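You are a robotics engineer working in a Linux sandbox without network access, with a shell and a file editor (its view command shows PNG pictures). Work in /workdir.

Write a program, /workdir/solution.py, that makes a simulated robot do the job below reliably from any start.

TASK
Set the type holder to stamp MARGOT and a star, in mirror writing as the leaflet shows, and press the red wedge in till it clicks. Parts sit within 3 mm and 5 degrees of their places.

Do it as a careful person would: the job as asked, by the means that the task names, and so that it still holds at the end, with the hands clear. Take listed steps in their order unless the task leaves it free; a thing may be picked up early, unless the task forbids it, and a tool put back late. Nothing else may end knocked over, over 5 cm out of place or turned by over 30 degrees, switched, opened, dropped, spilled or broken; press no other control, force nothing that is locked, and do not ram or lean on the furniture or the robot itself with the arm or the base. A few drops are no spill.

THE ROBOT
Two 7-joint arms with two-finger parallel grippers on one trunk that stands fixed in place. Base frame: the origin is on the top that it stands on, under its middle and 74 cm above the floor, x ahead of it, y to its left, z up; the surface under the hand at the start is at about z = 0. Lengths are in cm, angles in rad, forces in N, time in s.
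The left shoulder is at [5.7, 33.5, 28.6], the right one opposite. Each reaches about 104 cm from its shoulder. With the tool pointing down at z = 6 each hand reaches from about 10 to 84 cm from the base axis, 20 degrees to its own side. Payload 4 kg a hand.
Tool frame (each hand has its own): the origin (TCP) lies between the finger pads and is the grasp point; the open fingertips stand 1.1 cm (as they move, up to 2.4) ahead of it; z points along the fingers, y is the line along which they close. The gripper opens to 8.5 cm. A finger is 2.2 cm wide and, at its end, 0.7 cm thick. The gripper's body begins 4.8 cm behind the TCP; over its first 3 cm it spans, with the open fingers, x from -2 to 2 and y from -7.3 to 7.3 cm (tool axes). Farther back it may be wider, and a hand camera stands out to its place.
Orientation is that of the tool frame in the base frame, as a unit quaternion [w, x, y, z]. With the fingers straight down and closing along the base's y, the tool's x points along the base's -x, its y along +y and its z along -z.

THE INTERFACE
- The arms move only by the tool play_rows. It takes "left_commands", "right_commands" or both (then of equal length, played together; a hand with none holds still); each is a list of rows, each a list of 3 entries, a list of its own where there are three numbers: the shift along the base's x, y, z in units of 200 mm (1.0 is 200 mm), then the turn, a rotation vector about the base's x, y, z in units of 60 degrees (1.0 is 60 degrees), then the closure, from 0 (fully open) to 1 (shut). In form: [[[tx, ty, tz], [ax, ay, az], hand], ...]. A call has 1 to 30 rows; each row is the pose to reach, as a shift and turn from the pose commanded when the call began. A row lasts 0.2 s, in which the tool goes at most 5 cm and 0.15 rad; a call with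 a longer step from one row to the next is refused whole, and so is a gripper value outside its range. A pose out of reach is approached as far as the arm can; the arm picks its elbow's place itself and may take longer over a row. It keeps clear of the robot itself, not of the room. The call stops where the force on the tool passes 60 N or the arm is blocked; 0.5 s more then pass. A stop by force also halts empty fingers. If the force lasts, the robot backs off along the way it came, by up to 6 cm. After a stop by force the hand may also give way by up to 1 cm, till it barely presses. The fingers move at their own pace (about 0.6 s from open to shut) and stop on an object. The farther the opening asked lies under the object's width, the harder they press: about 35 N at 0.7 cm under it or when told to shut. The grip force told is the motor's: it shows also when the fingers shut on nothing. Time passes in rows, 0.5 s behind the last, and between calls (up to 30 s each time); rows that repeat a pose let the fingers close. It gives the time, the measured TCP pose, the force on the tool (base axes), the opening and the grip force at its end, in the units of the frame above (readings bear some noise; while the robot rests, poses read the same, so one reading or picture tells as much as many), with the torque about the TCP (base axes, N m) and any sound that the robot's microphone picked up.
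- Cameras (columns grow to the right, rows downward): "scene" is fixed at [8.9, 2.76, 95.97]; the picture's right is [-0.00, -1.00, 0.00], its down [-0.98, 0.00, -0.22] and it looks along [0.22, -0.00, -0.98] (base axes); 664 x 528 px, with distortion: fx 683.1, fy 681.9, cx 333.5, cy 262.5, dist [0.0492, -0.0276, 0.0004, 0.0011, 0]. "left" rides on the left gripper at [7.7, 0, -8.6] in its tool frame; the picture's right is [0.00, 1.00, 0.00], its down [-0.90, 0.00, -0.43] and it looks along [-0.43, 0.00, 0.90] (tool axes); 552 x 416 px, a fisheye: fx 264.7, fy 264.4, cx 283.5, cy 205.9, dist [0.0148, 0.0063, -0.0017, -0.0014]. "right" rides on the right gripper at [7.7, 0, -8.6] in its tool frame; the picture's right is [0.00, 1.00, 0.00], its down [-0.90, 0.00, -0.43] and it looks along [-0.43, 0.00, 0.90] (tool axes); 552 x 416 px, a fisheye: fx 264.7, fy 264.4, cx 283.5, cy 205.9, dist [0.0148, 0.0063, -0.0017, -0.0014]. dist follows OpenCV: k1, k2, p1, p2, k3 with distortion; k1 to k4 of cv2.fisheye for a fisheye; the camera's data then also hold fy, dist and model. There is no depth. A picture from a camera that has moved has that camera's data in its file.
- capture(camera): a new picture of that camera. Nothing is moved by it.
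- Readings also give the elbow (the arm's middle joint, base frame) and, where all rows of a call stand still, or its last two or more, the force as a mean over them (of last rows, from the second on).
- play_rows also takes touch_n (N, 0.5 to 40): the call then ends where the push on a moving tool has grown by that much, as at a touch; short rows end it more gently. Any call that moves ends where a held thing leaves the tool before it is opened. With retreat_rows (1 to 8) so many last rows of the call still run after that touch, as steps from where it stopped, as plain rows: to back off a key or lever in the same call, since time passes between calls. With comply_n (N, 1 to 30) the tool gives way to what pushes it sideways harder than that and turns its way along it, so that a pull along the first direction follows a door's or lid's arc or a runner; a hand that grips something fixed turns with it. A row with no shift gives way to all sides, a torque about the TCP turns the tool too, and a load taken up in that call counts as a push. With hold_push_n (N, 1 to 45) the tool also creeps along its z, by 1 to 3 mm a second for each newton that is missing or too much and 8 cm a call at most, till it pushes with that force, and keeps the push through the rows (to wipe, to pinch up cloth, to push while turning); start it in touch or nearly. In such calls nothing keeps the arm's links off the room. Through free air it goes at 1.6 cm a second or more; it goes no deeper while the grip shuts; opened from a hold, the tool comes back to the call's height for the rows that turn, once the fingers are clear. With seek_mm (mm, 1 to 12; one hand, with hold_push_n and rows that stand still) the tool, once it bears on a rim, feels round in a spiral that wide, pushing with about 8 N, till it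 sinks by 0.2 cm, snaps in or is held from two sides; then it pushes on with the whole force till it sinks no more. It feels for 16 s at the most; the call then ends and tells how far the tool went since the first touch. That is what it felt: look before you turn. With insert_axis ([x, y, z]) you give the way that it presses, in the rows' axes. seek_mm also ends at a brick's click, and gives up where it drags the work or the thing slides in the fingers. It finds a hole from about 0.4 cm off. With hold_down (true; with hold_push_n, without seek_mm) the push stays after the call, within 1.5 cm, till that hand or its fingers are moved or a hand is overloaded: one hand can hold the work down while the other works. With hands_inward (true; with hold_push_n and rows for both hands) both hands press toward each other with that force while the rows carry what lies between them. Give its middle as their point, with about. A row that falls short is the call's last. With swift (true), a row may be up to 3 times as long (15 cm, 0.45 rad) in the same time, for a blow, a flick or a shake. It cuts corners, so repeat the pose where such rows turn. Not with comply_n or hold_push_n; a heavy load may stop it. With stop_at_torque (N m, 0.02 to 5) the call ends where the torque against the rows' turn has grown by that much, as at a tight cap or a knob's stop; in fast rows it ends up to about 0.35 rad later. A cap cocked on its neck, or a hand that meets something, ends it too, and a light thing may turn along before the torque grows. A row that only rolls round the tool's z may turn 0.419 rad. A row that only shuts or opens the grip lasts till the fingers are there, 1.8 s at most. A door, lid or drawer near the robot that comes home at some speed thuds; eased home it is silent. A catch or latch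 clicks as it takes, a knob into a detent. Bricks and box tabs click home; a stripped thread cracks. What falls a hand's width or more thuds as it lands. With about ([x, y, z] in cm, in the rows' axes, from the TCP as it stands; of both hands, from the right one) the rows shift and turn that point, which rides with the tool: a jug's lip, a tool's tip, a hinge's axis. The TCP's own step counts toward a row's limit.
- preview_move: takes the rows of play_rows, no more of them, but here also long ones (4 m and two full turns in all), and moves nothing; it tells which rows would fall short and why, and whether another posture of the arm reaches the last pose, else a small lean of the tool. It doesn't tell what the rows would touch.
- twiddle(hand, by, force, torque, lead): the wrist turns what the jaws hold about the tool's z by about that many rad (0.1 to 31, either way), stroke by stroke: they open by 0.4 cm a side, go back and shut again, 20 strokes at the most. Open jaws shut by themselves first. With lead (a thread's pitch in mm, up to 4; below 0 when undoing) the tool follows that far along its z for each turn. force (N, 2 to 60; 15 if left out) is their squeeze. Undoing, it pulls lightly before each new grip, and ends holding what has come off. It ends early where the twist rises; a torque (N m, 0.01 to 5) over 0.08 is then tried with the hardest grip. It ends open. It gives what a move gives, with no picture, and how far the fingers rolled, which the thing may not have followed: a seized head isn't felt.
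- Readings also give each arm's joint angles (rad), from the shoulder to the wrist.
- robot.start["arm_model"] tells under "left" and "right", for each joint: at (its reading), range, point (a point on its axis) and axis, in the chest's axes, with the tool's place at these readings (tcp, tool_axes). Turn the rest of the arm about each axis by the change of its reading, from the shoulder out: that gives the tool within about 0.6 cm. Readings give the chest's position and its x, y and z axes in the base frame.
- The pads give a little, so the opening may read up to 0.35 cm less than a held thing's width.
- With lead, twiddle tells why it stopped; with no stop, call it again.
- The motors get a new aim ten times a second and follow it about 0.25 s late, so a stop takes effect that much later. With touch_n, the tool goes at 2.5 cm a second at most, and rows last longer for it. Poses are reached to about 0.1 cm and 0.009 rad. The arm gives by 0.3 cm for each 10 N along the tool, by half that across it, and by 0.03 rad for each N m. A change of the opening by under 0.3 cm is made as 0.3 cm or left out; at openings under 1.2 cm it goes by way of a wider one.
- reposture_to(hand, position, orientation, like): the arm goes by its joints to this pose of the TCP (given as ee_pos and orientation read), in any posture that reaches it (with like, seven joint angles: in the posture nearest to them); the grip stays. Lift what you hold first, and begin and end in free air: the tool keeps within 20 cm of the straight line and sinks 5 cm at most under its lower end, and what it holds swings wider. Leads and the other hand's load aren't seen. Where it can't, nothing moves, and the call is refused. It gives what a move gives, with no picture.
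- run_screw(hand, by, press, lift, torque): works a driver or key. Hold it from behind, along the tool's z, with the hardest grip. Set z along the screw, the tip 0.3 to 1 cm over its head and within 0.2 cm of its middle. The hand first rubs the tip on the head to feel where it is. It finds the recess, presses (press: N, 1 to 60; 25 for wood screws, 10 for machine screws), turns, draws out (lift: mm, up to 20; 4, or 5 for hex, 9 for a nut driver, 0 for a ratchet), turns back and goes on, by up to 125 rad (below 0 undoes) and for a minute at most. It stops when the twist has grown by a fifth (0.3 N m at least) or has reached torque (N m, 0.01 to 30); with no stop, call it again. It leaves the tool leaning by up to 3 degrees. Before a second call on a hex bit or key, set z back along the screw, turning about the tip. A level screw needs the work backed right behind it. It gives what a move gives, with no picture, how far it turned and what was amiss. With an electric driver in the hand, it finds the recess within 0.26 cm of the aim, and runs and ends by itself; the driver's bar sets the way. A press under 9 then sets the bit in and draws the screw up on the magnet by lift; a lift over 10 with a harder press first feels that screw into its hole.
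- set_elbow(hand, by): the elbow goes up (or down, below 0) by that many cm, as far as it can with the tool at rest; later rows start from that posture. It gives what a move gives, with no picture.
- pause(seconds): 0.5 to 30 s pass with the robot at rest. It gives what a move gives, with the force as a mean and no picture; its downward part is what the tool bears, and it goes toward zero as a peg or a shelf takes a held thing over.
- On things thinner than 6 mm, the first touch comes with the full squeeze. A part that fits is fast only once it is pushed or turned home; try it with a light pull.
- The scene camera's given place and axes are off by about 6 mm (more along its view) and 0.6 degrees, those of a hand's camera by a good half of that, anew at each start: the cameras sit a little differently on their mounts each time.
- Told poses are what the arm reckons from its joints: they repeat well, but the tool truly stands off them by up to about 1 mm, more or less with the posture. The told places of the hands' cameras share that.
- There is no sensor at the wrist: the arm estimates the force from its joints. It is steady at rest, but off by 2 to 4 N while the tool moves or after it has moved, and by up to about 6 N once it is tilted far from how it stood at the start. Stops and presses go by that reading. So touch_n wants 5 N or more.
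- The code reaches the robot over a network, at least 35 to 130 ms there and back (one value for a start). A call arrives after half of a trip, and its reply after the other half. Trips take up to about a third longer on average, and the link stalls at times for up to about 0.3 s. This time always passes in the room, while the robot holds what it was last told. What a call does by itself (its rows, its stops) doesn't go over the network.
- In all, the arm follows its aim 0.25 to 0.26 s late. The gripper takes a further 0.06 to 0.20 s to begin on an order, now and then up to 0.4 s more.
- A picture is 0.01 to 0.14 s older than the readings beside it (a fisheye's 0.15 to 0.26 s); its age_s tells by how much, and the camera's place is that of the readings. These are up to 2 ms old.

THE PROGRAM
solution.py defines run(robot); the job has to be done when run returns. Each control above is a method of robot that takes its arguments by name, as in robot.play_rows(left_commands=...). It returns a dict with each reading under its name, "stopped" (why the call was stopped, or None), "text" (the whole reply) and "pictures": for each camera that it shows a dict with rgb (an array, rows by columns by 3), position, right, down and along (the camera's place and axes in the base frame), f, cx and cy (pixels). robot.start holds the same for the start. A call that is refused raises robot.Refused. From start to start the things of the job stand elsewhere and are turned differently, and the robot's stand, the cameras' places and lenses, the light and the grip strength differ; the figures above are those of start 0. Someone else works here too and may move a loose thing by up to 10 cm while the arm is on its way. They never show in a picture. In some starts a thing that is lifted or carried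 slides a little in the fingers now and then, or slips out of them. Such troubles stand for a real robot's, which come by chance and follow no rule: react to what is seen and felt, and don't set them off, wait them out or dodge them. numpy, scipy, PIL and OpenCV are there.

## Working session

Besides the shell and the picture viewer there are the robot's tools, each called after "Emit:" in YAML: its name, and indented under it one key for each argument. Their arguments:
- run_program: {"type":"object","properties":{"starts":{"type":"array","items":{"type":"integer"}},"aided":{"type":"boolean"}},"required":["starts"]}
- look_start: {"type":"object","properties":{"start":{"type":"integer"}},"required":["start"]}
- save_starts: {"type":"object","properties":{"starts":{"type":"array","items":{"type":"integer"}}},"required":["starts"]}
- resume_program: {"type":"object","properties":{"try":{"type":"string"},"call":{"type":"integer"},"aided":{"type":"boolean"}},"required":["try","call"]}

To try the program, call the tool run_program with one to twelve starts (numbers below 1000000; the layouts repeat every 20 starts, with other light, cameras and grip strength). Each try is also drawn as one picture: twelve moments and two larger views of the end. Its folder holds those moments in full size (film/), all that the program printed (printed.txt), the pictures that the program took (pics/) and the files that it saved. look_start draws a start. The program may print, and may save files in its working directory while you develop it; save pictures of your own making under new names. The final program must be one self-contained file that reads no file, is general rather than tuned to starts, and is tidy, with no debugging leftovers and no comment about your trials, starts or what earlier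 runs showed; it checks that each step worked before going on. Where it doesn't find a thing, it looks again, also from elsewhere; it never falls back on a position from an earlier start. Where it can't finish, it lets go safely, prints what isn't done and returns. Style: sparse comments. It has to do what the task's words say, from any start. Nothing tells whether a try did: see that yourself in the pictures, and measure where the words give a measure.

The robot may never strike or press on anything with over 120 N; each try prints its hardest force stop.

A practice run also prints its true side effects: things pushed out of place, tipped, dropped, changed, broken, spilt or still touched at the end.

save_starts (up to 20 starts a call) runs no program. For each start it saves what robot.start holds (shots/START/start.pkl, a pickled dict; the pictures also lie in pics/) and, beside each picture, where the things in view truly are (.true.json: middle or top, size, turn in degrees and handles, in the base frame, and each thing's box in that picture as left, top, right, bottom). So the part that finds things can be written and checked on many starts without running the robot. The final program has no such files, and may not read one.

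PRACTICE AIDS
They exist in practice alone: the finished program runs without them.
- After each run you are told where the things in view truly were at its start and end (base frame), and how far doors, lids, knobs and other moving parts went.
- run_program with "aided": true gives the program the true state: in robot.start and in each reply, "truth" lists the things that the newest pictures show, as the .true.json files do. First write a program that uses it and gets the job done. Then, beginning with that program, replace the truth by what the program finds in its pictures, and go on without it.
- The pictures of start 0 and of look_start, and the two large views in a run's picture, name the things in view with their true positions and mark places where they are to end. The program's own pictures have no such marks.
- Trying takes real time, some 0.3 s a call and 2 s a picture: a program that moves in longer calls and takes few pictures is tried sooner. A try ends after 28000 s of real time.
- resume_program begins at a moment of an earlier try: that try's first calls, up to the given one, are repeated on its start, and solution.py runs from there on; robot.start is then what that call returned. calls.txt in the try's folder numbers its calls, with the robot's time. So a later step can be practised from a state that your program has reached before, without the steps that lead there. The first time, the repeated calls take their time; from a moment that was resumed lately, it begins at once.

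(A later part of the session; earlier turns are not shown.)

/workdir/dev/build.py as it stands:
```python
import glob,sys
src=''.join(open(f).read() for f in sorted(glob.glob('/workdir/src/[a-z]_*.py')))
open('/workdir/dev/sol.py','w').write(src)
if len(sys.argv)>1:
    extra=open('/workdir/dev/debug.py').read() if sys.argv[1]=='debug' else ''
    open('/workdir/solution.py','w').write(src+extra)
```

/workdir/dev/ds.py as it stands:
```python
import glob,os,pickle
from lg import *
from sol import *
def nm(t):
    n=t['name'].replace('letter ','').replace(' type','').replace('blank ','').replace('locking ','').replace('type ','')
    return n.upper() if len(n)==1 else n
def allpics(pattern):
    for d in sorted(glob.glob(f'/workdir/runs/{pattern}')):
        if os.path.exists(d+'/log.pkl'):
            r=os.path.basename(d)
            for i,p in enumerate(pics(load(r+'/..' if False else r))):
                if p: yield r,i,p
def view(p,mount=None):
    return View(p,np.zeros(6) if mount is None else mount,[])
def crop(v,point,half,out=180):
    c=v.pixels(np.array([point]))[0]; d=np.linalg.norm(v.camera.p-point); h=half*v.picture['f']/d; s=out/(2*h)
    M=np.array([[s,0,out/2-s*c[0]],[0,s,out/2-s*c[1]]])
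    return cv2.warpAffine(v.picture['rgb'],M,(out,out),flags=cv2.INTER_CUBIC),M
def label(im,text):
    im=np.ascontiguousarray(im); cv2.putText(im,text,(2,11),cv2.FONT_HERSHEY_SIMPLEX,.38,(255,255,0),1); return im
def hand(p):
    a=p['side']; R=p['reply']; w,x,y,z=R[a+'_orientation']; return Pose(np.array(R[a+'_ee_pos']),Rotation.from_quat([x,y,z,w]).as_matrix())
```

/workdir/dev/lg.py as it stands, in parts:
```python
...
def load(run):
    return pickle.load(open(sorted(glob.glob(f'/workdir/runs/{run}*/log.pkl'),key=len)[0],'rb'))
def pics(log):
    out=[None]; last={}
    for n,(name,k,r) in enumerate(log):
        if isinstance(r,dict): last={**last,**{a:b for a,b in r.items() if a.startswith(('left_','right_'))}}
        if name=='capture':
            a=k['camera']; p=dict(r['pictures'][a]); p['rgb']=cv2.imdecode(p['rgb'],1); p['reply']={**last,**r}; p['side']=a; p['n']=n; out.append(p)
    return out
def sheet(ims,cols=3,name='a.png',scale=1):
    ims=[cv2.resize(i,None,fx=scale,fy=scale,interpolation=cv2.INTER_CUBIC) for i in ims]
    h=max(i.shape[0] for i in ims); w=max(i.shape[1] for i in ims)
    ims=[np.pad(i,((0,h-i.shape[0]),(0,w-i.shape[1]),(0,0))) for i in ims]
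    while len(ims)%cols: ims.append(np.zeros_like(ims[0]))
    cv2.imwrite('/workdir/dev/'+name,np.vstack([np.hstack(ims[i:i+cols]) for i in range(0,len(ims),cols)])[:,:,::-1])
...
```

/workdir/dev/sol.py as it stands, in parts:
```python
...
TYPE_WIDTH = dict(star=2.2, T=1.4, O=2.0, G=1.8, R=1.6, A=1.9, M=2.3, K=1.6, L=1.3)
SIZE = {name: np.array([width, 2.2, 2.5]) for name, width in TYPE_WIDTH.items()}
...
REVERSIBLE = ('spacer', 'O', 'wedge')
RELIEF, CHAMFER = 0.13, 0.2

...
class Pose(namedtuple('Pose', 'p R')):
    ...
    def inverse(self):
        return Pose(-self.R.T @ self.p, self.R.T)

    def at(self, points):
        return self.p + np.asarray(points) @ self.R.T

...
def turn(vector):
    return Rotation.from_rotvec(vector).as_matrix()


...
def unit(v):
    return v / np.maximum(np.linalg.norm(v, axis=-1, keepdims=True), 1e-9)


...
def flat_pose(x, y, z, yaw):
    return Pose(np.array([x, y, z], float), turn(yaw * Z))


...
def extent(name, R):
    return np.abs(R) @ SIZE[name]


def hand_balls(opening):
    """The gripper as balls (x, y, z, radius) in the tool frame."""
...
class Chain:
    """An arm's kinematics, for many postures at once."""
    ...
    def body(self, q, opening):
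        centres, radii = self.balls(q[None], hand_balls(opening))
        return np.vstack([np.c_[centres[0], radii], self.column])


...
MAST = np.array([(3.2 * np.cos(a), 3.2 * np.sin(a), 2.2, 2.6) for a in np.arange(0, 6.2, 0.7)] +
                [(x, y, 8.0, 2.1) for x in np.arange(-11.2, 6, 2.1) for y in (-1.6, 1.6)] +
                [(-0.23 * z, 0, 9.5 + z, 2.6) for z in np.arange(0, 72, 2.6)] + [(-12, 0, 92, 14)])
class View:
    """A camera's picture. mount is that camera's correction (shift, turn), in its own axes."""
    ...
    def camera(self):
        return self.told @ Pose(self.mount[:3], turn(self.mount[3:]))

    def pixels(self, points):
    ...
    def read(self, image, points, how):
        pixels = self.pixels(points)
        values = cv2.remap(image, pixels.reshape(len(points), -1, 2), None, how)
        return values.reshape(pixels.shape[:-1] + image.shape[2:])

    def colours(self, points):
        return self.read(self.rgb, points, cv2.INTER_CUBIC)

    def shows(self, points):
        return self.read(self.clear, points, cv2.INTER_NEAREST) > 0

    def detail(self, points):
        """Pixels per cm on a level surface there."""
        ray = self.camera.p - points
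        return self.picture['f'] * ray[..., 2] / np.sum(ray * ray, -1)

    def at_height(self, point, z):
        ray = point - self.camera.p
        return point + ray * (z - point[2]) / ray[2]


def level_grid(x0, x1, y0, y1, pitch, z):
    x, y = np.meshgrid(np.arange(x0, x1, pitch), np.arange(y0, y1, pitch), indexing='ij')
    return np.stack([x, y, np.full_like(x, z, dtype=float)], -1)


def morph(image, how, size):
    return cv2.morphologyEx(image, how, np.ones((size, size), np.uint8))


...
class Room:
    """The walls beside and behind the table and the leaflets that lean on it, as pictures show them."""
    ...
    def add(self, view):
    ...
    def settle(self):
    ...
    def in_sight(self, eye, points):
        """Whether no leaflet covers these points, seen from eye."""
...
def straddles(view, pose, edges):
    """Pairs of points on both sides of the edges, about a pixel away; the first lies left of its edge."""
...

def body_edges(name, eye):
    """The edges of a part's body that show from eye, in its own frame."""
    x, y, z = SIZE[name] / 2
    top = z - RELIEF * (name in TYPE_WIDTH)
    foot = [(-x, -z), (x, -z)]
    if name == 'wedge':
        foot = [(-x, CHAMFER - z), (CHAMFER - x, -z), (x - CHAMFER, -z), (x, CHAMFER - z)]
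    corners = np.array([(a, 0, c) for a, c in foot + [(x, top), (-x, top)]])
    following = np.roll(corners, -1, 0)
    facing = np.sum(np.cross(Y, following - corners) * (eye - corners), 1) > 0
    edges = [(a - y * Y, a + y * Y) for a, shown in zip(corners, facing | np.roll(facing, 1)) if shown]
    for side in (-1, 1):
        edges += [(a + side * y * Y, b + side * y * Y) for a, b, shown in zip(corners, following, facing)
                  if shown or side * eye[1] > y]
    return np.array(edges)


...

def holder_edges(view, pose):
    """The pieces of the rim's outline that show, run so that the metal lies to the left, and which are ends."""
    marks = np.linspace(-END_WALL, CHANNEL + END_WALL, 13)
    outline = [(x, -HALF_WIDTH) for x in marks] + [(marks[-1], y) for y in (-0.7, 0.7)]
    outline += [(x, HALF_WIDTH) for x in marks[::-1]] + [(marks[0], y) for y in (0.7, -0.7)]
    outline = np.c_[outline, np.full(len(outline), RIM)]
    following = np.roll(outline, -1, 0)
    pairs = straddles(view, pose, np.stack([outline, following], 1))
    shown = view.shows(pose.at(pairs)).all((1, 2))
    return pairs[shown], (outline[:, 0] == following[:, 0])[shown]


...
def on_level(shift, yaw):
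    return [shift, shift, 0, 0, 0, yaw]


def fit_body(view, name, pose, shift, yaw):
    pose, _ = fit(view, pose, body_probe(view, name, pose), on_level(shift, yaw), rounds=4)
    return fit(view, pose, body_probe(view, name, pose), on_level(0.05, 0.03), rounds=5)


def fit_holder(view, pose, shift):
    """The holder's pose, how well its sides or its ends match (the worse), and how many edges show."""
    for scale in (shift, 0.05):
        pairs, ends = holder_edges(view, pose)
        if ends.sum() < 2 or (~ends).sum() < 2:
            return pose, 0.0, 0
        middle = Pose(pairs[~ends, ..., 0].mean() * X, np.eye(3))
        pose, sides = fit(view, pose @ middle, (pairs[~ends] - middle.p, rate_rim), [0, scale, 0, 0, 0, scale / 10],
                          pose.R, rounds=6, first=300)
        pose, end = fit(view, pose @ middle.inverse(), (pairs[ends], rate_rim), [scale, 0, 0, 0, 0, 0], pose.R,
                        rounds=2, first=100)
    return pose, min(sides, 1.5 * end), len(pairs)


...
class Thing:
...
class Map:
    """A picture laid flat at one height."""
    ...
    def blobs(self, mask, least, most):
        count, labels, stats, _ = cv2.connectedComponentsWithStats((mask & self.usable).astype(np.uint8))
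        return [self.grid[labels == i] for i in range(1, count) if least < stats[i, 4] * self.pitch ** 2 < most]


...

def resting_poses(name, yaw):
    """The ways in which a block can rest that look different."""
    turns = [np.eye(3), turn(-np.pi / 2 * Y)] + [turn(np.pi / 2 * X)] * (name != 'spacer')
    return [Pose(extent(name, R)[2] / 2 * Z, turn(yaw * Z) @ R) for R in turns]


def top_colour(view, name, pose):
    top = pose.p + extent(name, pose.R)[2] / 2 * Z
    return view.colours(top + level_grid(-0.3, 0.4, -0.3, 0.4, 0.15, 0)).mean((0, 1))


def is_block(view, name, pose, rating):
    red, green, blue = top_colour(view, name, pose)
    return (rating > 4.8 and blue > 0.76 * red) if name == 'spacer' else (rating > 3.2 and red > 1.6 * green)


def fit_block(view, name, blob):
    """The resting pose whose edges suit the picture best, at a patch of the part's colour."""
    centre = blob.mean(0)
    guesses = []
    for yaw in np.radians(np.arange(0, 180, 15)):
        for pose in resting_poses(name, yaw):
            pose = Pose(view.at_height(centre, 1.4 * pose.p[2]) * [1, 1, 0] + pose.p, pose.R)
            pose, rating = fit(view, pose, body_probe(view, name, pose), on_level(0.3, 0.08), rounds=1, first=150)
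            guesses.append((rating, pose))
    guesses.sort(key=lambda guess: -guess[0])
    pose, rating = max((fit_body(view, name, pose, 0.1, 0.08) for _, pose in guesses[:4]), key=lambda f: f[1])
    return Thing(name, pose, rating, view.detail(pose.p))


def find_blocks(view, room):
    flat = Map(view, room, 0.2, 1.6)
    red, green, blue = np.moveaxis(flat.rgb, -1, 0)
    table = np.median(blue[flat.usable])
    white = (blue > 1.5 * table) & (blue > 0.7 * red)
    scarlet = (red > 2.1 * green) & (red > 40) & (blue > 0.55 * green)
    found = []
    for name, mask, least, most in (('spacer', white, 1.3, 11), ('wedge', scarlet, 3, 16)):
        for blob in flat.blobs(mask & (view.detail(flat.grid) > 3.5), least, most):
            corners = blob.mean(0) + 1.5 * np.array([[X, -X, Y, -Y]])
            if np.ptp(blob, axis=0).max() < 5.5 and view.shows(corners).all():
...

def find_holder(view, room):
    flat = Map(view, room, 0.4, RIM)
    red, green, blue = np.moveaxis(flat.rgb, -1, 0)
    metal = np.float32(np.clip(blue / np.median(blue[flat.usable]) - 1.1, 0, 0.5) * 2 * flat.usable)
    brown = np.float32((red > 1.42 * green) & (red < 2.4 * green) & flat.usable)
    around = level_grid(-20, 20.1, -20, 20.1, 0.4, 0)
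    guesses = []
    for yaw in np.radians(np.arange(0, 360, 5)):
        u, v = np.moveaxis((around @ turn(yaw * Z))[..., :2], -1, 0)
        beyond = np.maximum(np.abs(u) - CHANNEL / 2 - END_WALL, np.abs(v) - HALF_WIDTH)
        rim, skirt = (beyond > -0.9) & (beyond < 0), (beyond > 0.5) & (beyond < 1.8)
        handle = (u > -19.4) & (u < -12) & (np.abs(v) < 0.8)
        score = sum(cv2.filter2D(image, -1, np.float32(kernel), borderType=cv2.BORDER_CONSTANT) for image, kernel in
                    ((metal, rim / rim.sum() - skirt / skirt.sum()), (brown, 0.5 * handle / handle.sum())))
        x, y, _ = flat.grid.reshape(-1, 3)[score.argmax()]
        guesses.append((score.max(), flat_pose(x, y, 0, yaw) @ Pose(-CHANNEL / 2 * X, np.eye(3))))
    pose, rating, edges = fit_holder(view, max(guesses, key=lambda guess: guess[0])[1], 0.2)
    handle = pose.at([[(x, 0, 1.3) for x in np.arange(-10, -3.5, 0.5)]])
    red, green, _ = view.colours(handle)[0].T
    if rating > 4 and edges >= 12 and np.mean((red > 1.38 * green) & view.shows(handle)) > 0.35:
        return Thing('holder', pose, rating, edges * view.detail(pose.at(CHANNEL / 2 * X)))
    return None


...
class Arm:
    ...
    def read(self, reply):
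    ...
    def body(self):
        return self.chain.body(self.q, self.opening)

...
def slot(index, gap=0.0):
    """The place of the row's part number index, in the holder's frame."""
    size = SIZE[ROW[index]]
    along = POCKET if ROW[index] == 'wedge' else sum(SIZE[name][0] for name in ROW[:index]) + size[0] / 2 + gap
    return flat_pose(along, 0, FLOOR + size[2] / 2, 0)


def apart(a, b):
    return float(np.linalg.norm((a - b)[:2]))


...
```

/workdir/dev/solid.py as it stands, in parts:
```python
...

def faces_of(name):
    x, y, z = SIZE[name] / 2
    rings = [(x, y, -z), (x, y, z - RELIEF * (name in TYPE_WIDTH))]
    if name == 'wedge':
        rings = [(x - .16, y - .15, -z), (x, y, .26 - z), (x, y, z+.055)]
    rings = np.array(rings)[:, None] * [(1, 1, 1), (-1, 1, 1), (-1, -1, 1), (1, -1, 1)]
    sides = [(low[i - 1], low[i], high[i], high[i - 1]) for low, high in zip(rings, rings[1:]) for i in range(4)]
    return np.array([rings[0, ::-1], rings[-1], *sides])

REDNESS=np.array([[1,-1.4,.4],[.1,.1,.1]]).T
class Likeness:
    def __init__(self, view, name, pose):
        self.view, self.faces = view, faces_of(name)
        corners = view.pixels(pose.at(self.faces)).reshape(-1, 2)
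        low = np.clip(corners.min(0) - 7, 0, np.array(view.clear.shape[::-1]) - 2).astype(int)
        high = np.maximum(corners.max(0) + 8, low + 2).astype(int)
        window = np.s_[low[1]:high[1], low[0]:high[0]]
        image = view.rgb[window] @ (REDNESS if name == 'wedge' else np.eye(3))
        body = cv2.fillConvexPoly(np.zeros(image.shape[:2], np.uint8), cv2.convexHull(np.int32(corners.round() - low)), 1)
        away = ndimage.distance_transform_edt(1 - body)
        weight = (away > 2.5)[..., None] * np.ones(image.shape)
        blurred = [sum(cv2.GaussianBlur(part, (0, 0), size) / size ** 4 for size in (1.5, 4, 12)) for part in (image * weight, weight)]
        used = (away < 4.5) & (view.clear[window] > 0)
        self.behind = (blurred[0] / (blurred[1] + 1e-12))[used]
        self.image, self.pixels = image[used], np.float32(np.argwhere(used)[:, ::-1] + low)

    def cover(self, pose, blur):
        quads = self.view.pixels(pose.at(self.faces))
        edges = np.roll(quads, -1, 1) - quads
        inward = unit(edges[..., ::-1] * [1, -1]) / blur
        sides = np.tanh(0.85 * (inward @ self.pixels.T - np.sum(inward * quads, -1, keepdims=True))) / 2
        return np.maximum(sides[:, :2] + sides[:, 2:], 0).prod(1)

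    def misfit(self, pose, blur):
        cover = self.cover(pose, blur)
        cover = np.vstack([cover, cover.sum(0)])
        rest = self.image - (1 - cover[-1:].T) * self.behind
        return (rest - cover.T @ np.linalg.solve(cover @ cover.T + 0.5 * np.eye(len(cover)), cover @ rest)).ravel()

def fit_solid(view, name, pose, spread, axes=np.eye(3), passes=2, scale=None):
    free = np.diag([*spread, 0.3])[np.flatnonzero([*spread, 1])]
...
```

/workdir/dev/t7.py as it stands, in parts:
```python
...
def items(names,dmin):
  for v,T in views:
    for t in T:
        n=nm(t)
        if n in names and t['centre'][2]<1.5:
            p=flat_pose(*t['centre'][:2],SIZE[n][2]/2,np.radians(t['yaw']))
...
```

View /workdir/dev/a.png

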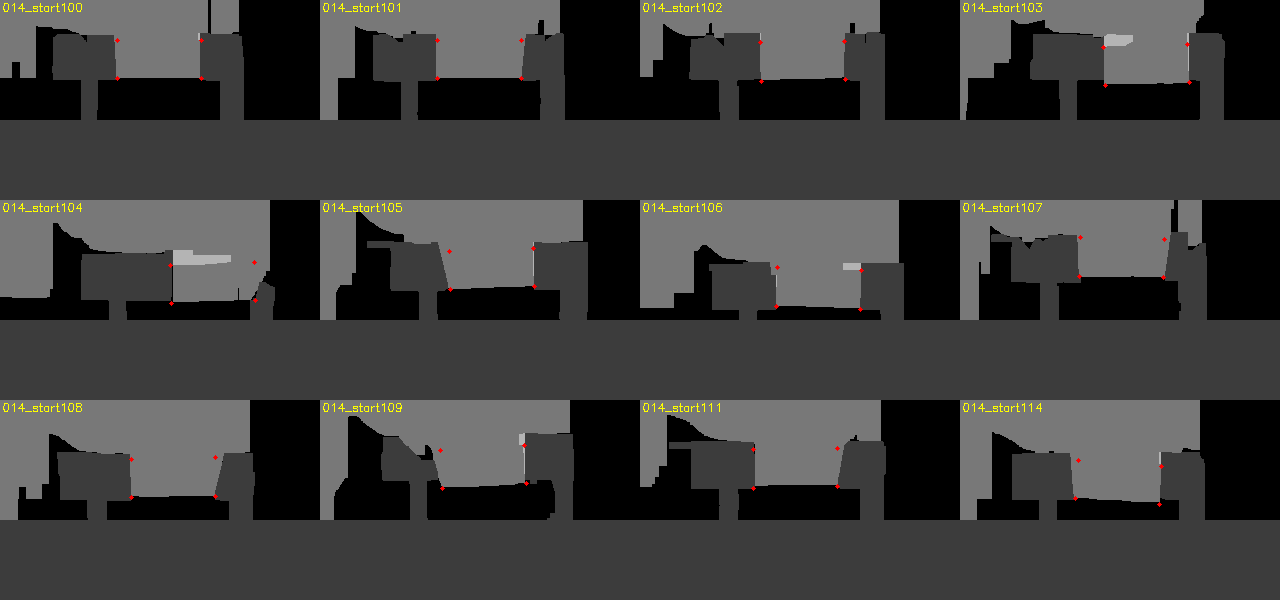

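```bash
cd /workdir; cp -r src /tmp/src_014; cp dev/sol.py /tmp/sol_014.py; cd src; python3 - <<'EOF'
import re
def sub(f,a,b,n=1):
    s=open(f).read(); assert a in s,(f,a); open(f,'w').write(s.replace(a,b,n))
def between(f,a,b,new):
    s=open(f).read(); i=s.index(a); j=s.index(b,i); open(f,'w').write(s[:i]+new+s[j:])
sub('a_base.py','RELIEF, CHAMFER = 0.13, 0.2','RELIEF = 0.13')
between('e_fit.py','def body_edges','def holder_edges','''def faces_of(name):
    """The quadrilaterals that bound a part's body. The wedge's foot is chamfered all round."""
    x, y, z = SIZE[name] / 2
    rings = [(x, y, -z), (x, y, z - RELIEF * (name in TYPE_WIDTH))]
    if name == 'wedge':
        rings = [(x - 0.16, y - 0.15, -z), (x, y, 0.26 - z), (x, y, z + 0.05)]
    rings = np.array(rings)[:, None] * [(1, 1, 1), (-1, 1, 1), (-1, -1, 1), (1, -1, 1)]
    sides = [(low[i - 1], low[i], high[i], high[i - 1]) for low, high in zip(rings, rings[1:]) for i in range(4)]
    return np.array([rings[0, ::-1], rings[-1], *sides])


def body_probe(view, name, pose):
    faces = faces_of(name)
    edges = np.stack([faces, np.roll(faces, -1, 1)], 2)
    along = edges[:, :, 1] - edges[:, :, 0]
    facing = np.sum(np.cross(along[:, 0], along[:, 1]) * (pose.inverse().at(view.camera.p) - faces[:, 0]), 1) > 0
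    edges = np.unique(np.sort(edges[facing[:, None] & (np.linalg.norm(along, axis=-1) > 0.5)], 1), axis=0)
    weights = np.sqrt(np.linalg.norm(edges[:, 1] - edges[:, 0], axis=1))

    def rate(colours):
        steps = np.linalg.norm((colours[..., 0, :] - colours[..., 1, :]).mean(2), axis=-1)
        return np.sqrt(steps + 4) @ weights / weights.sum() - 2

    return straddles(view, pose, edges), rate


class Likeness:
    """Compares a picture with a drawing of a part's body, each face in the plain colour that suits it best."""
    REDNESS = np.array([[1, -1.4, 0.4], [0.1, 0.1, 0.1]]).T

    def __init__(self, view, name, pose):
        self.view, self.faces = view, faces_of(name)
        corners = view.pixels(pose.at(self.faces)).reshape(-1, 2)
        low = np.clip(corners.min(0) - 7, 0, np.array(view.clear.shape[::-1]) - 2).astype(int)
        high = np.maximum(corners.max(0) + 8, low + 2).astype(int)
        window = np.s_[low[1]:high[1], low[0]:high[0]]
        image = view.rgb[window] @ (self.REDNESS if name == 'wedge' else np.eye(3))
        outline = cv2.convexHull(np.int32(corners.round() - low))
        away = ndimage.distance_transform_edt(cv2.fillConvexPoly(np.ones(image.shape[:2], np.uint8), outline, 0))
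        around = (away > 2.5)[..., None] * np.ones(image.shape)
        colour, weight = (sum(cv2.GaussianBlur(layer, (0, 0), size) / size ** 4 for size in (1.5, 4, 12))
                          for layer in (image * around, around))
        used = (away < 4.5) & (view.clear[window] > 0)
        self.behind, self.image = (colour / (weight + 1e-12))[used], image[used]
        self.pixels = np.argwhere(used)[:, ::-1] + low

    def misfit(self, pose, blur):
        quads = self.view.pixels(pose.at(self.faces))
        inward = unit((np.roll(quads, -1, 1) - quads)[..., ::-1] * [1, -1]) / blur
        sides = np.tanh(inward @ self.pixels.T - np.sum(inward * quads, -1, keepdims=True)) / 2
        cover = np.maximum(sides[:, :2] + sides[:, 2:], 0).prod(1)
        cover = np.vstack([cover, cover.sum(0)])
        rest = self.image - (1 - cover[-1:].T) * self.behind
        return (rest - cover.T @ np.linalg.solve(cover @ cover.T + 0.5 * np.eye(len(cover)), cover @ rest)).ravel()

    def fit(self, pose, spread, axes=np.eye(3)):
        """The best pose nearby, and a rating: the logarithm of how much of the picture the drawing explains."""
        if len(self.pixels) < 80:
            return pose, 0.0
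        free = np.diag([*spread, 0.3])[np.flatnonzero([*spread, 1])]

        def moved(x):
            move = x @ free
            return Pose(pose.p + axes @ move[:3], turn(axes @ move[3:6]) @ pose.R), 1.5 * np.exp(move[6])

        x, steps = np.zeros(len(free)), np.eye(len(free))
        misfit = self.misfit(*moved(x))
        for _ in range(6):
            J = np.array([self.misfit(*moved(x + 0.03 * step)) - misfit for step in steps]) / 0.03
            prior = 20 * np.mean(misfit ** 2) + 1e-6
            x = x - np.clip(np.linalg.solve(J @ J.T + prior * steps, J @ misfit + prior * x), -1, 1)
            misfit = self.misfit(*moved(x))
        return moved(x)[0], float(np.log((np.sum((self.image - self.behind) ** 2) + 1) / (misfit @ misfit + 1)))


''')
between('e_fit.py','def fit_body','def fit_holder','''def fit_likeness(likeness, pose):
    """The height is left free, since the camera's is not exact, and then put right along the line of sight."""
    found, rating = likeness.fit(pose, [0.2, 0.2, 0.3, 0, 0, 0.08])
    return Pose(likeness.view.at_height(found.p, pose.p[2]), found.R), rating


def fit_body(view, name, pose, shift, yaw):
    pose, _ = fit(view, pose, body_probe(view, name, pose), on_level(shift, yaw), rounds=5)
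    return fit_likeness(Likeness(view, name, pose), pose)


''')
between('f_find.py','def resting_poses','def find_holder','''def resting_poses(name, yaw):
    """The ways of resting that look different, if no glyph is to be seen on top."""
    turns = [turn(np.pi * Y * (name in TYPE_WIDTH)), turn(-np.pi / 2 * Y)] + [turn(np.pi / 2 * X)] * (name != 'spacer')
    return [Pose(extent(name, R)[2] / 2 * Z, turn(yaw * Z) @ R) for R in turns]


def is_block(view, name, pose, rating):
    top = pose.p + extent(name, pose.R)[2] / 2 * Z
    red, green, blue = view.colours(top + level_grid(-0.3, 0.4, -0.3, 0.4, 0.15, 0)).mean((0, 1))
    if name == 'spacer':
        return rating > SP and blue > 0.76 * red
    if name == 'wedge':
        return rating > WD and red > 1.25 * green and blue > 0.6 * green
    return rating > BR and 0.95 * green < red < 1.7 * green and blue < 0.75 * green


def fit_block(view, name, blob):
    """The resting pose that suits the picture best, at a patch of the part's colour."""
    centre = blob.mean(0)
    guesses = []
    for yaw in np.radians(np.arange(0, 180, 15)):
        for pose in resting_poses(name, yaw):
            pose = Pose(view.at_height(centre, 1.4 * pose.p[2]) * [1, 1, 0] + pose.p, pose.R)
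            guesses.append(fit(view, pose, body_probe(view, name, pose), on_level(0.3, 0.08), rounds=1, first=150))
    guesses.sort(key=lambda guess: -guess[1])
    pose, rating = max((fit_body(view, name, pose, 0.1, 0.08) for pose, _ in guesses[:5]), key=lambda f: f[1])
    return Thing(name, pose, rating, view.detail(pose.p))


def find_blocks(view, room, lost=None):
    """Spacers, the wedge, and bare brass, which is taken for the lost type."""
    flat = Map(view, room, 0.2, 1.6)
    red, green, blue = np.moveaxis(flat.rgb, -1, 0)
    white = (blue > 1.5 * np.median(blue[flat.usable])) & (blue > 0.7 * red)
    scarlet = (red > 1.7 * green) & (red > 40) & (blue > 0.6 * green)
    kinds = [('spacer', white, 1.3, 11), ('wedge', scarlet, 3, 16)]
    if lost in TYPE_WIDTH:
        yellow = np.uint8(np.clip(green - blue, 0, 255))
        brass = (yellow > cv2.medianBlur(yellow, 41) + 18.0) & (red > 0.95 * green)
        kinds.append((lost, morph(np.uint8(brass), cv2.MORPH_OPEN, 4) > 0, 1.8, 11))
    found = []
    for name, mask, least, most in kinds:
        for blob in flat.blobs(mask & (view.detail(flat.grid) > 3.5), least, most):
            corners = blob.mean(0) + 1.5 * np.array([[X, -X, Y, -Y]])
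            if np.ptp(blob, axis=0).max() < 5.5 and view.shows(corners).all():
                found.append(fit_block(view, name, blob))
    return [thing for thing in found if is_block(view, thing.name, thing.pose, thing.rating)]


SP = WD = BR = 1


''')
EOF
cd ../dev; python3 build.py; cat > t23.py <<'EOF'
from ds import *
import sys,time
cv2.setNumThreads(1)
out=[]; t0=time.time(); npic=0
for d in sorted(glob.glob('/workdir/runs/014*/log.pkl'))[int(sys.argv[1])::2]:
    r=d.split('/')[-2]; L=load(r); C={a:Chain(L[0][2],a) for a in ('left','right')}
    room=Room(); st=L[0][2]
    def V(p,rep): return View(p,np.zeros(6),np.vstack([C[a].body(np.array(rep[a+'_joint angles']),rep[a+'_opening']) for a in C]+[MAST[:-1]]))
    S={c:dict(p,rgb=cv2.imdecode(p['rgb'],1),reply=st) for c,p in st['pictures'].items()}
    for p in S.values(): room.add(V(p,st))
    room.settle()
    for i,p in [(-1,S['left']),(-2,S['right'])]+list(enumerate(pics(L)))[1:]:
        if i>0 and p['reply'][p['side']+'_finger_force']>10: continue
        if i>0 and p['position'][2]<20 and i%3: continue
        v=V(p,p['reply']); T=[t for t in p['reply']['truth']]; npic+=1
        H=[t for t in T if nm(t)=='holder']
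        def onh(c):
            if not H: return False
            x,y,_=(flat_pose(*H[0]['centre'][:2],0,np.radians(H[0]['yaw']))@Pose(-3.35*X,np.eye(3))).inverse().at(c); return -4<x<18.4 and abs(y)<2.4
        F=find_blocks(v,room,'T')
        for f in F:
            if onh(v.at_height(f.pose.p,2.6)): continue
            t=min(T,key=lambda t:apart(np.array(t['centre']),f.pose.p)); ok=nm(t)==f.name and apart(np.array(t['centre']),f.pose.p)<1.5 and (f.name!='T' or t['tilt']>20)
            out.append((f.name,ok,f.rating,f.detail,r[-3:],i,nm(t),apart(np.array(t['centre']),f.pose.p),f.pose.p[2]-t['centre'][2],crop(v,f.pose.p,3,100)[0]))
        for t in T:
            c=np.array(t['centre'])
            if (nm(t) in('spacer','wedge') or nm(t)=='T' and t['tilt']>20) and not onh(c) and v.detail(c)>4.5 and v.shows(c+2*np.array([[X,-X,Y,-Y]])).all() and room.in_sight(v.camera.p,c[None])[0] and not any(f.name==nm(t) and apart(f.pose.p,c)<1.5 for f in F):
                out.append((nm(t),None,0,v.detail(c),r[-3:],i,nm(t),0,0,crop(v,c,3,100)[0]))
pickle.dump(out,open(f'/tmp/blocks{sys.argv[1]}.pkl','wb')); print(npic,time.time()-t0)
EOF
cat > t24.py <<'EOF'
from ds import *
O=sum((pickle.load(open(f'/tmp/blocks{i}.pkl','rb')) for i in (0,1)),[]); ims=[]
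for n in ('spacer','wedge','T'):
    for lo,hi in ((0,6),(6,10),(10,99)):
        A=[o for o in O if o[0]==n and lo<o[3]<=hi]; g=[o[2] for o in A if o[1]]; b=[o[2] for o in A if o[1] is not None and not o[1]]
        print(n,lo,hi,'true',len(g),np.percentile(g or [0],[0,5,25,50]).round(1),'wrong class',sum(abs(o[8])>.15 for o in A if o[1]),'false',len(b),np.round(sorted(b)[::-1][:6],1),'missed',sum(o[1] is None for o in A))
    A=[o for o in O if o[0]==n]
    for sel in (sorted((o for o in A if o[1]),key=lambda o:o[2]),sorted((o for o in A if o[1] is not None and not o[1]),key=lambda o:-o[2]),sorted((o for o in A if o[1] is None),key=lambda o:-o[3])):
        row=[label(o[-1],f'{o[4]}p{o[5]} {o[2]:.1f}') for o in sel[:15]]; ims+=row+[np.zeros((100,100,3),np.uint8)]*(15-len(row))
sheet(ims,15)
EOF
export OMP_NUM_THREADS=1 OPENBLAS_NUM_THREADS=1; python3 t23.py 0 & python3 t23.py 1; wait; python3 t24.py
```

```text
134 84.97315716743469
146 114.65735292434692
spacer 0 6 true 37 [2.7 2.9 3.4 3.9] wrong class 0 false 25 [3.8 3.3 3.  3.  3.  2.4] missed 0
spacer 6 10 true 54 [1.9 3.8 4.6 5.1] wrong class 0 false 6 [3.9 2.7 2.2 2.  1.8 1.6] missed 0
spacer 10 99 true 12 [4.4 4.8 5.4 5.6] wrong class 0 false 2 [1.5 1.3] missed 0
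wedge 0 6 true 37 [4.2 5.1 5.3 5.6] wrong class 0 false 7 [4.3 3.  2.8 2.7 2.7 2.7] missed 2
wedge 6 10 true 48 [5.1 5.4 6.2 6.4] wrong class 0 false 1 [2.4] missed 0
wedge 10 99 true 56 [3.4 5.7 6.1 6.7] wrong class 1 false 2 [2.2 1.2] missed 0
T 0 6 true 11 [3.6 3.7 3.7 4.1] wrong class 0 false 248 [4.5 4.4 4.3 3.8 3.8 3.7] missed 0
T 6 10 true 8 [3.8 3.8 3.9 3.9] wrong class 0 false 137 [4.9 4.5 4.5 4.3 4.2 4.2] missed 0
T 10 99 true 2 [4.8 4.9 4.9 5. ] wrong class 0 false 28 [4.2 4.1 4.  3.9 3.9 3.8] missed 0
```

View /workdir/dev/a.png

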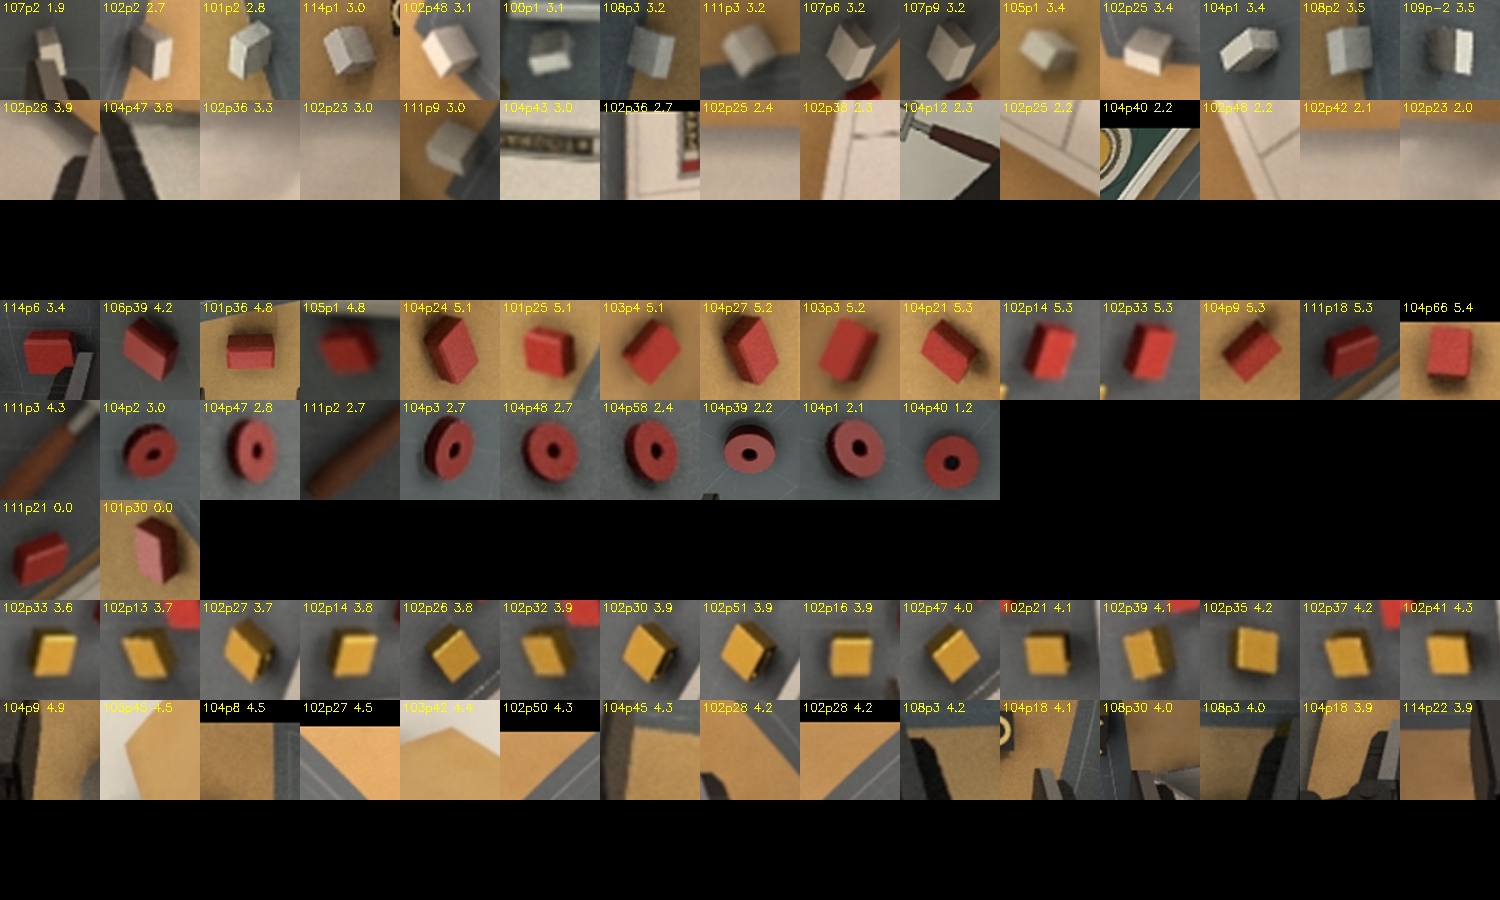

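```bash
cd /workdir/src; cat > /tmp/ed.py <<'EOF'
import os
os.chdir('/workdir/src')
def sub(f,a,b,n=1):
    s=open(f).read(); assert a in s,(f,a); open(f,'w').write(s.replace(a,b,n))
def between(f,a,b,new):
    s=open(f).read(); i=s.index(a); j=s.index(b,i) if b else len(s); open(f,'w').write(s[:i]+new+s[j:])
EOF
python3 - <<'EOF'
exec(open('/tmp/ed.py').read())
sub('e_fit.py','''        away = ndimage.distance_transform_edt(cv2.fillConvexPoly(np.ones(image.shape[:2], np.uint8), outline, 0))
''','''        outside = cv2.fillConvexPoly(np.ones(image.shape[:2], np.uint8), outline, 0)
        away = ndimage.distance_transform_edt(outside) - ndimage.distance_transform_edt(1 - outside)
''')
sub('e_fit.py','''        self.pixels = np.argwhere(used)[:, ::-1] + low
''','''        self.pixels, self.border = np.argwhere(used)[:, ::-1] + low, np.abs(away[used] + 2.5) < 1
''')
sub('e_fit.py','''        """The best pose nearby, and a rating: the logarithm of how much of the picture the drawing explains."""
        if len(self.pixels) < 80:
''','''        """The best pose nearby, and its rating: how far the outline stands out from the misfit."""
        if self.border.sum() < 20:
''')
sub('e_fit.py','''        return moved(x)[0], float(np.log((np.sum((self.image - self.behind) ** 2) + 1) / (misfit @ misfit + 1)))
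''','''        contrast = np.median(np.mean((self.image - self.behind)[self.border] ** 2, 1))
        return moved(x)[0], float(np.log((contrast + 1) / (np.mean(misfit ** 2) + 1)))
''')
between('f_find.py','def is_block','def fit_block','''def has_colour(name, colours):
    red, green, blue = np.moveaxis(colours, -1, 0)
    if name == 'spacer':
        return blue > 0.76 * red
    if name == 'wedge':
        return (red > 1.35 * green) & (blue > 0.68 * green) & (red > 40)
    return (red > 0.95 * green) & (green > 60) & (blue < np.where(red > 240, 0.8, 0.43) * green)


def is_block(view, name, pose, rating):
    top = pose.p + extent(name, pose.R)[2] / 2 * Z
    colour = view.colours(top + level_grid(-0.3, 0.4, -0.3, 0.4, 0.15, 0)).mean((0, 1))
    return rating > dict(spacer=0, wedge=0).get(name, 0) and has_colour(name, colour)


''')
between('f_find.py','    red, green, blue = np.moveaxis(flat.rgb, -1, 0)\n    white','            corners = blob','''    blue = flat.rgb[..., 2]
    found = []
    for name, least, most in [('spacer', 1.3, 11), ('wedge', 3, 16)] + [(lost, 1.8, 13)] * (lost in TYPE_WIDTH):
        mask = has_colour(name, flat.rgb) & (view.detail(flat.grid) > 3.5)
        if name == 'spacer':
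            mask &= blue > 1.5 * np.median(blue[flat.usable])
        for blob in flat.blobs(morph(np.uint8(mask), cv2.MORPH_OPEN, 3) > 0, least, most):
''')
sub('f_find.py','SP = WD = BR = 1\n\n\n','')
EOF
cd ../dev; python3 build.py; export OMP_NUM_THREADS=1 OPENBLAS_NUM_THREADS=1; python3 t23.py 0 & python3 t23.py 1; wait; python3 t24.py
```

```text
134 52.172088861465454
146 65.61664152145386
spacer 0 6 true 38 [1.5 2.5 3.4 4.1] wrong class 1 false 31 [4.1 3.3 3.2 3.2 3.2 2.8] missed 0
spacer 6 10 true 55 [1.  2.1 4.8 5.6] wrong class 1 false 13 [3.  2.8 2.8 2.5 2.2 2.1] missed 0
spacer 10 99 true 12 [4.3 4.6 5.3 6.1] wrong class 0 false 3 [0.9 0.3 0.2] missed 0
wedge 0 6 true 38 [4.1 4.8 5.5 6. ] wrong class 0 false 27 [4.4 3.8 3.4 3.2 3.2 3.1] missed 1
wedge 6 10 true 48 [4.3 5.  5.9 6.3] wrong class 0 false 12 [4.1 4.  3.7 3.6 3.5 3.3] missed 0
wedge 10 99 true 56 [3.1 5.4 6.  6.5] wrong class 1 false 9 [3.5 3.1 2.7 2.1 1.7 1.5] missed 0
T 0 6 true 10 [3.7 3.8 4.  4.2] wrong class 0 false 20 [3.2 2.9 2.9 2.7 2.5 2.4] missed 0
T 6 10 true 8 [3.5 3.6 4.2 4.6] wrong class 0 false 13 [1.9 1.6 1.2 1.2 1.2 1.1] missed 0
T 10 99 true 2 [5.2 5.2 5.3 5.4] wrong class 0 false 0 [] missed 0
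```

View /workdir/dev/a.png

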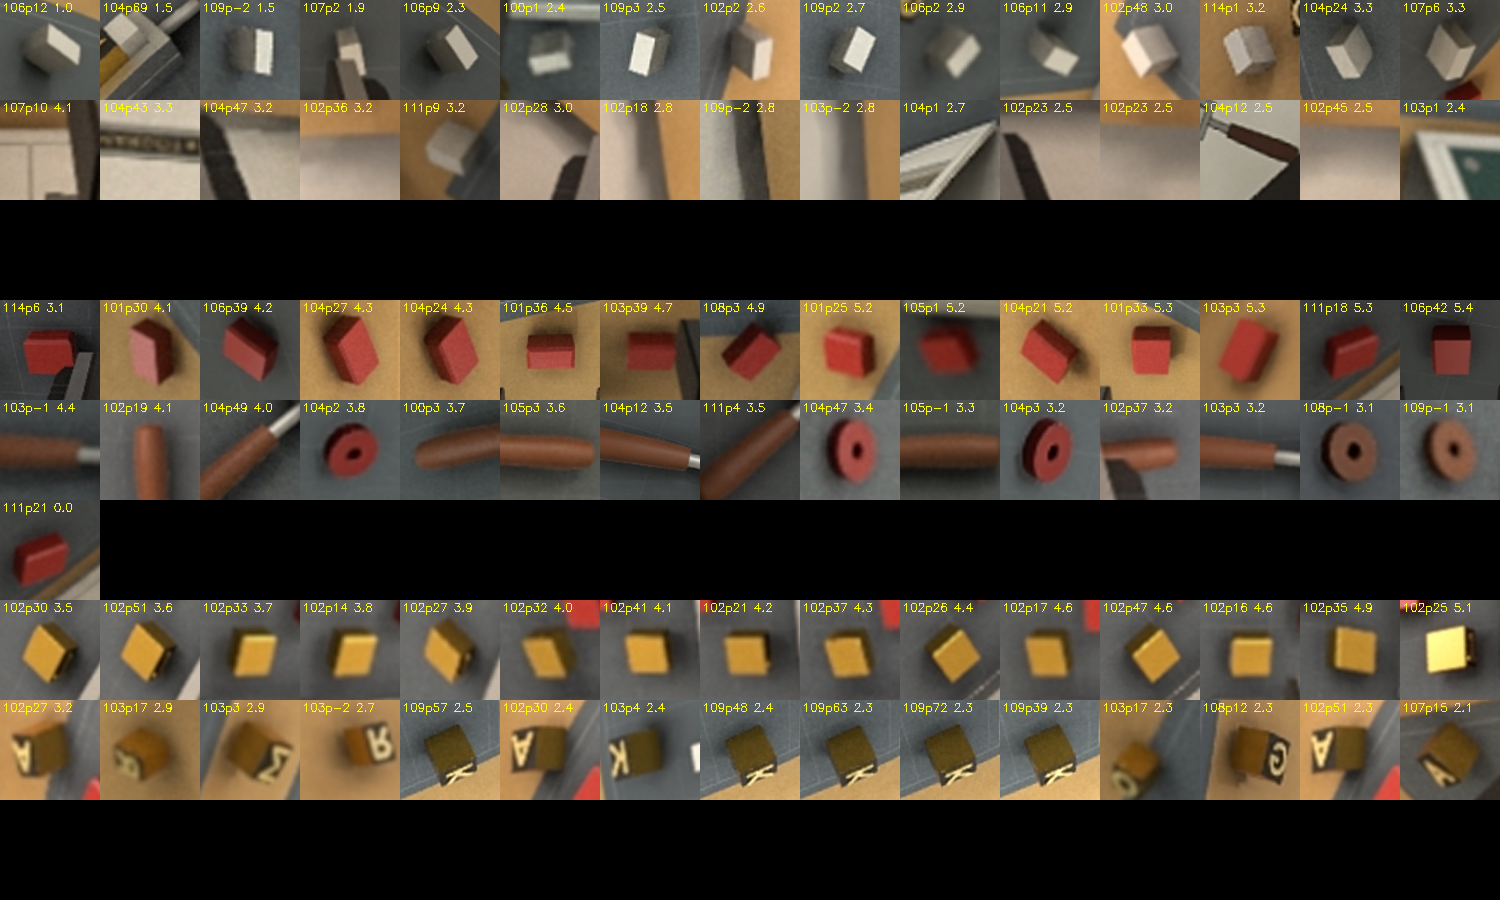

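```bash
cd /workdir/dev; sed -i 's/crop(v,f.pose.p,3,100)\[0\]))/body_probe(v,f.name,f.pose)[1](v.colours(f.pose.at(body_probe(v,f.name,f.pose)[0])[None]))[0],crop(v,f.pose.p,3,100)[0]))/' t23.py; export OMP_NUM_THREADS=1 OPENBLAS_NUM_THREADS=1; python3 t23.py 0 & python3 t23.py 1; wait; python3 - <<'EOF'
from ds import *
O=sum((pickle.load(open(f'/tmp/blocks{i}.pkl','rb')) for i in (0,1)),[])
for n in ('spacer','wedge','T'):
    A=[o for o in O if o[0]==n and o[1] is not None]
    print(n,'true ',[(round(o[2],1),round(float(o[9]),1)) for o in sorted((o for o in A if o[1]),key=lambda o:o[2]+o[9])[:16]])
    print(n,'false',[(round(o[2],1),round(float(o[9]),1),o[6][:6]) for o in sorted((o for o in A if not o[1]),key=lambda o:-o[2]-o[9])[:12]])
EOF
```

```text
134 51.007933616638184
146 66.14060091972351
spacer true  [(1.5, 4.5), (1.0, 5.7), (1.9, 5.7), (2.3, 5.8), (2.6, 6.1), (2.9, 5.8), (3.4, 5.4), (1.5, 7.3), (2.4, 6.5), (3.4, 6.0), (2.9, 6.6), (3.4, 6.1), (3.2, 6.4), (2.7, 7.1), (3.4, 6.4), (2.5, 7.4)]
spacer false [(3.2, 6.2, 'brown '), (2.7, 6.3, 'spacer'), (4.1, 4.2, 'name s'), (3.2, 4.1, 'spacer'), (2.5, 4.1, 'name s'), (2.0, 4.3, 'red le'), (2.4, 3.8, 'black '), (3.3, 2.7, 'name s'), (2.5, 3.4, 'L'), (2.3, 3.5, 'R'), (2.8, 2.8, 'holder'), (2.8, 2.7, 'spacer')]
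wedge true  [(3.1, 3.3), (4.7, 2.9), (5.6, 3.3), (6.0, 2.9), (6.2, 2.7), (4.5, 4.4), (5.2, 3.8), (4.3, 4.7), (5.4, 3.6), (4.2, 4.9), (4.3, 4.8), (5.3, 3.9), (5.3, 4.0), (5.9, 3.4), (6.0, 3.2), (5.3, 4.0)]
wedge false [(3.2, 4.8, 'black '), (3.4, 4.3, 'black '), (3.0, 4.5, 'brown '), (2.9, 4.6, 'brown '), (3.8, 3.6, 'black '), (4.4, 3.0, 'holder'), (2.9, 4.4, 'brown '), (3.0, 4.3, 'brown '), (3.1, 4.1, 'brown '), (3.0, 4.3, 'brown '), (3.0, 4.2, 'brown '), (2.9, 4.2, 'brown ')]
T true  [(3.5, 6.1), (3.6, 6.2), (4.0, 5.9), (3.9, 6.0), (3.7, 6.5), (4.6, 5.7), (4.3, 6.0), (4.1, 6.2), (4.2, 6.1), (3.8, 6.5), (4.4, 6.4), (4.6, 6.6), (4.6, 6.7), (5.1, 6.4), (4.9, 6.9), (5.2, 7.6)]
T false [(3.2, 5.1, 'A'), (2.3, 6.0, 'A'), (2.4, 5.8, 'A'), (2.9, 5.1, 'M'), (2.3, 5.3, 'K'), (2.5, 5.1, 'K'), (2.3, 5.1, 'K'), (2.3, 5.0, 'G'), (2.7, 4.5, 'R'), (2.4, 4.7, 'K'), (2.3, 4.6, 'K'), (2.4, 4.5, 'K')]
```

```bash
cd /workdir/dev; cat > t25.py <<'EOF'
from ds import *
import re
ims=[]; D=[]
for d in sorted(glob.glob('/workdir/runs/014*/log.pkl')):
    r=d.split('/')[-2]; P=pics(load(r))
    for m in re.finditer(r' p(\d+) in_place \w+ ([089]) ',open(d.replace('log.pkl','printed.txt')).read()):
        i,k=int(m[1]),int(m[2]); p=P[i]; H=hand(p); a=p['side']
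        v=View(p,np.zeros(6),np.c_[H.at(hand_balls(p['reply'][a+'_opening'])[:,:3]),hand_balls(3)[:,3]])
        t=[t for t in p['reply']['truth'] if nm(t)=='holder'][0]
        Hd=fit_holder(v,flat_pose(*t['centre'][:2],0,np.radians(t['yaw']))@Pose(-3.35*X,np.eye(3)),.25)
        D.append((r[-3:],i,k,v,Hd[0]))
        ims.append(label(crop(v,(Hd[0]@slot(k)).p,3.3,200)[0],f'{r[-3:]} p{i} {k} {Hd[1]:.1f}'))
pickle.dump(D,open('/tmp/inplace.pkl','wb'))
sheet(ims,8)
EOF
python3 t25.py
```

```text
(no output)
```

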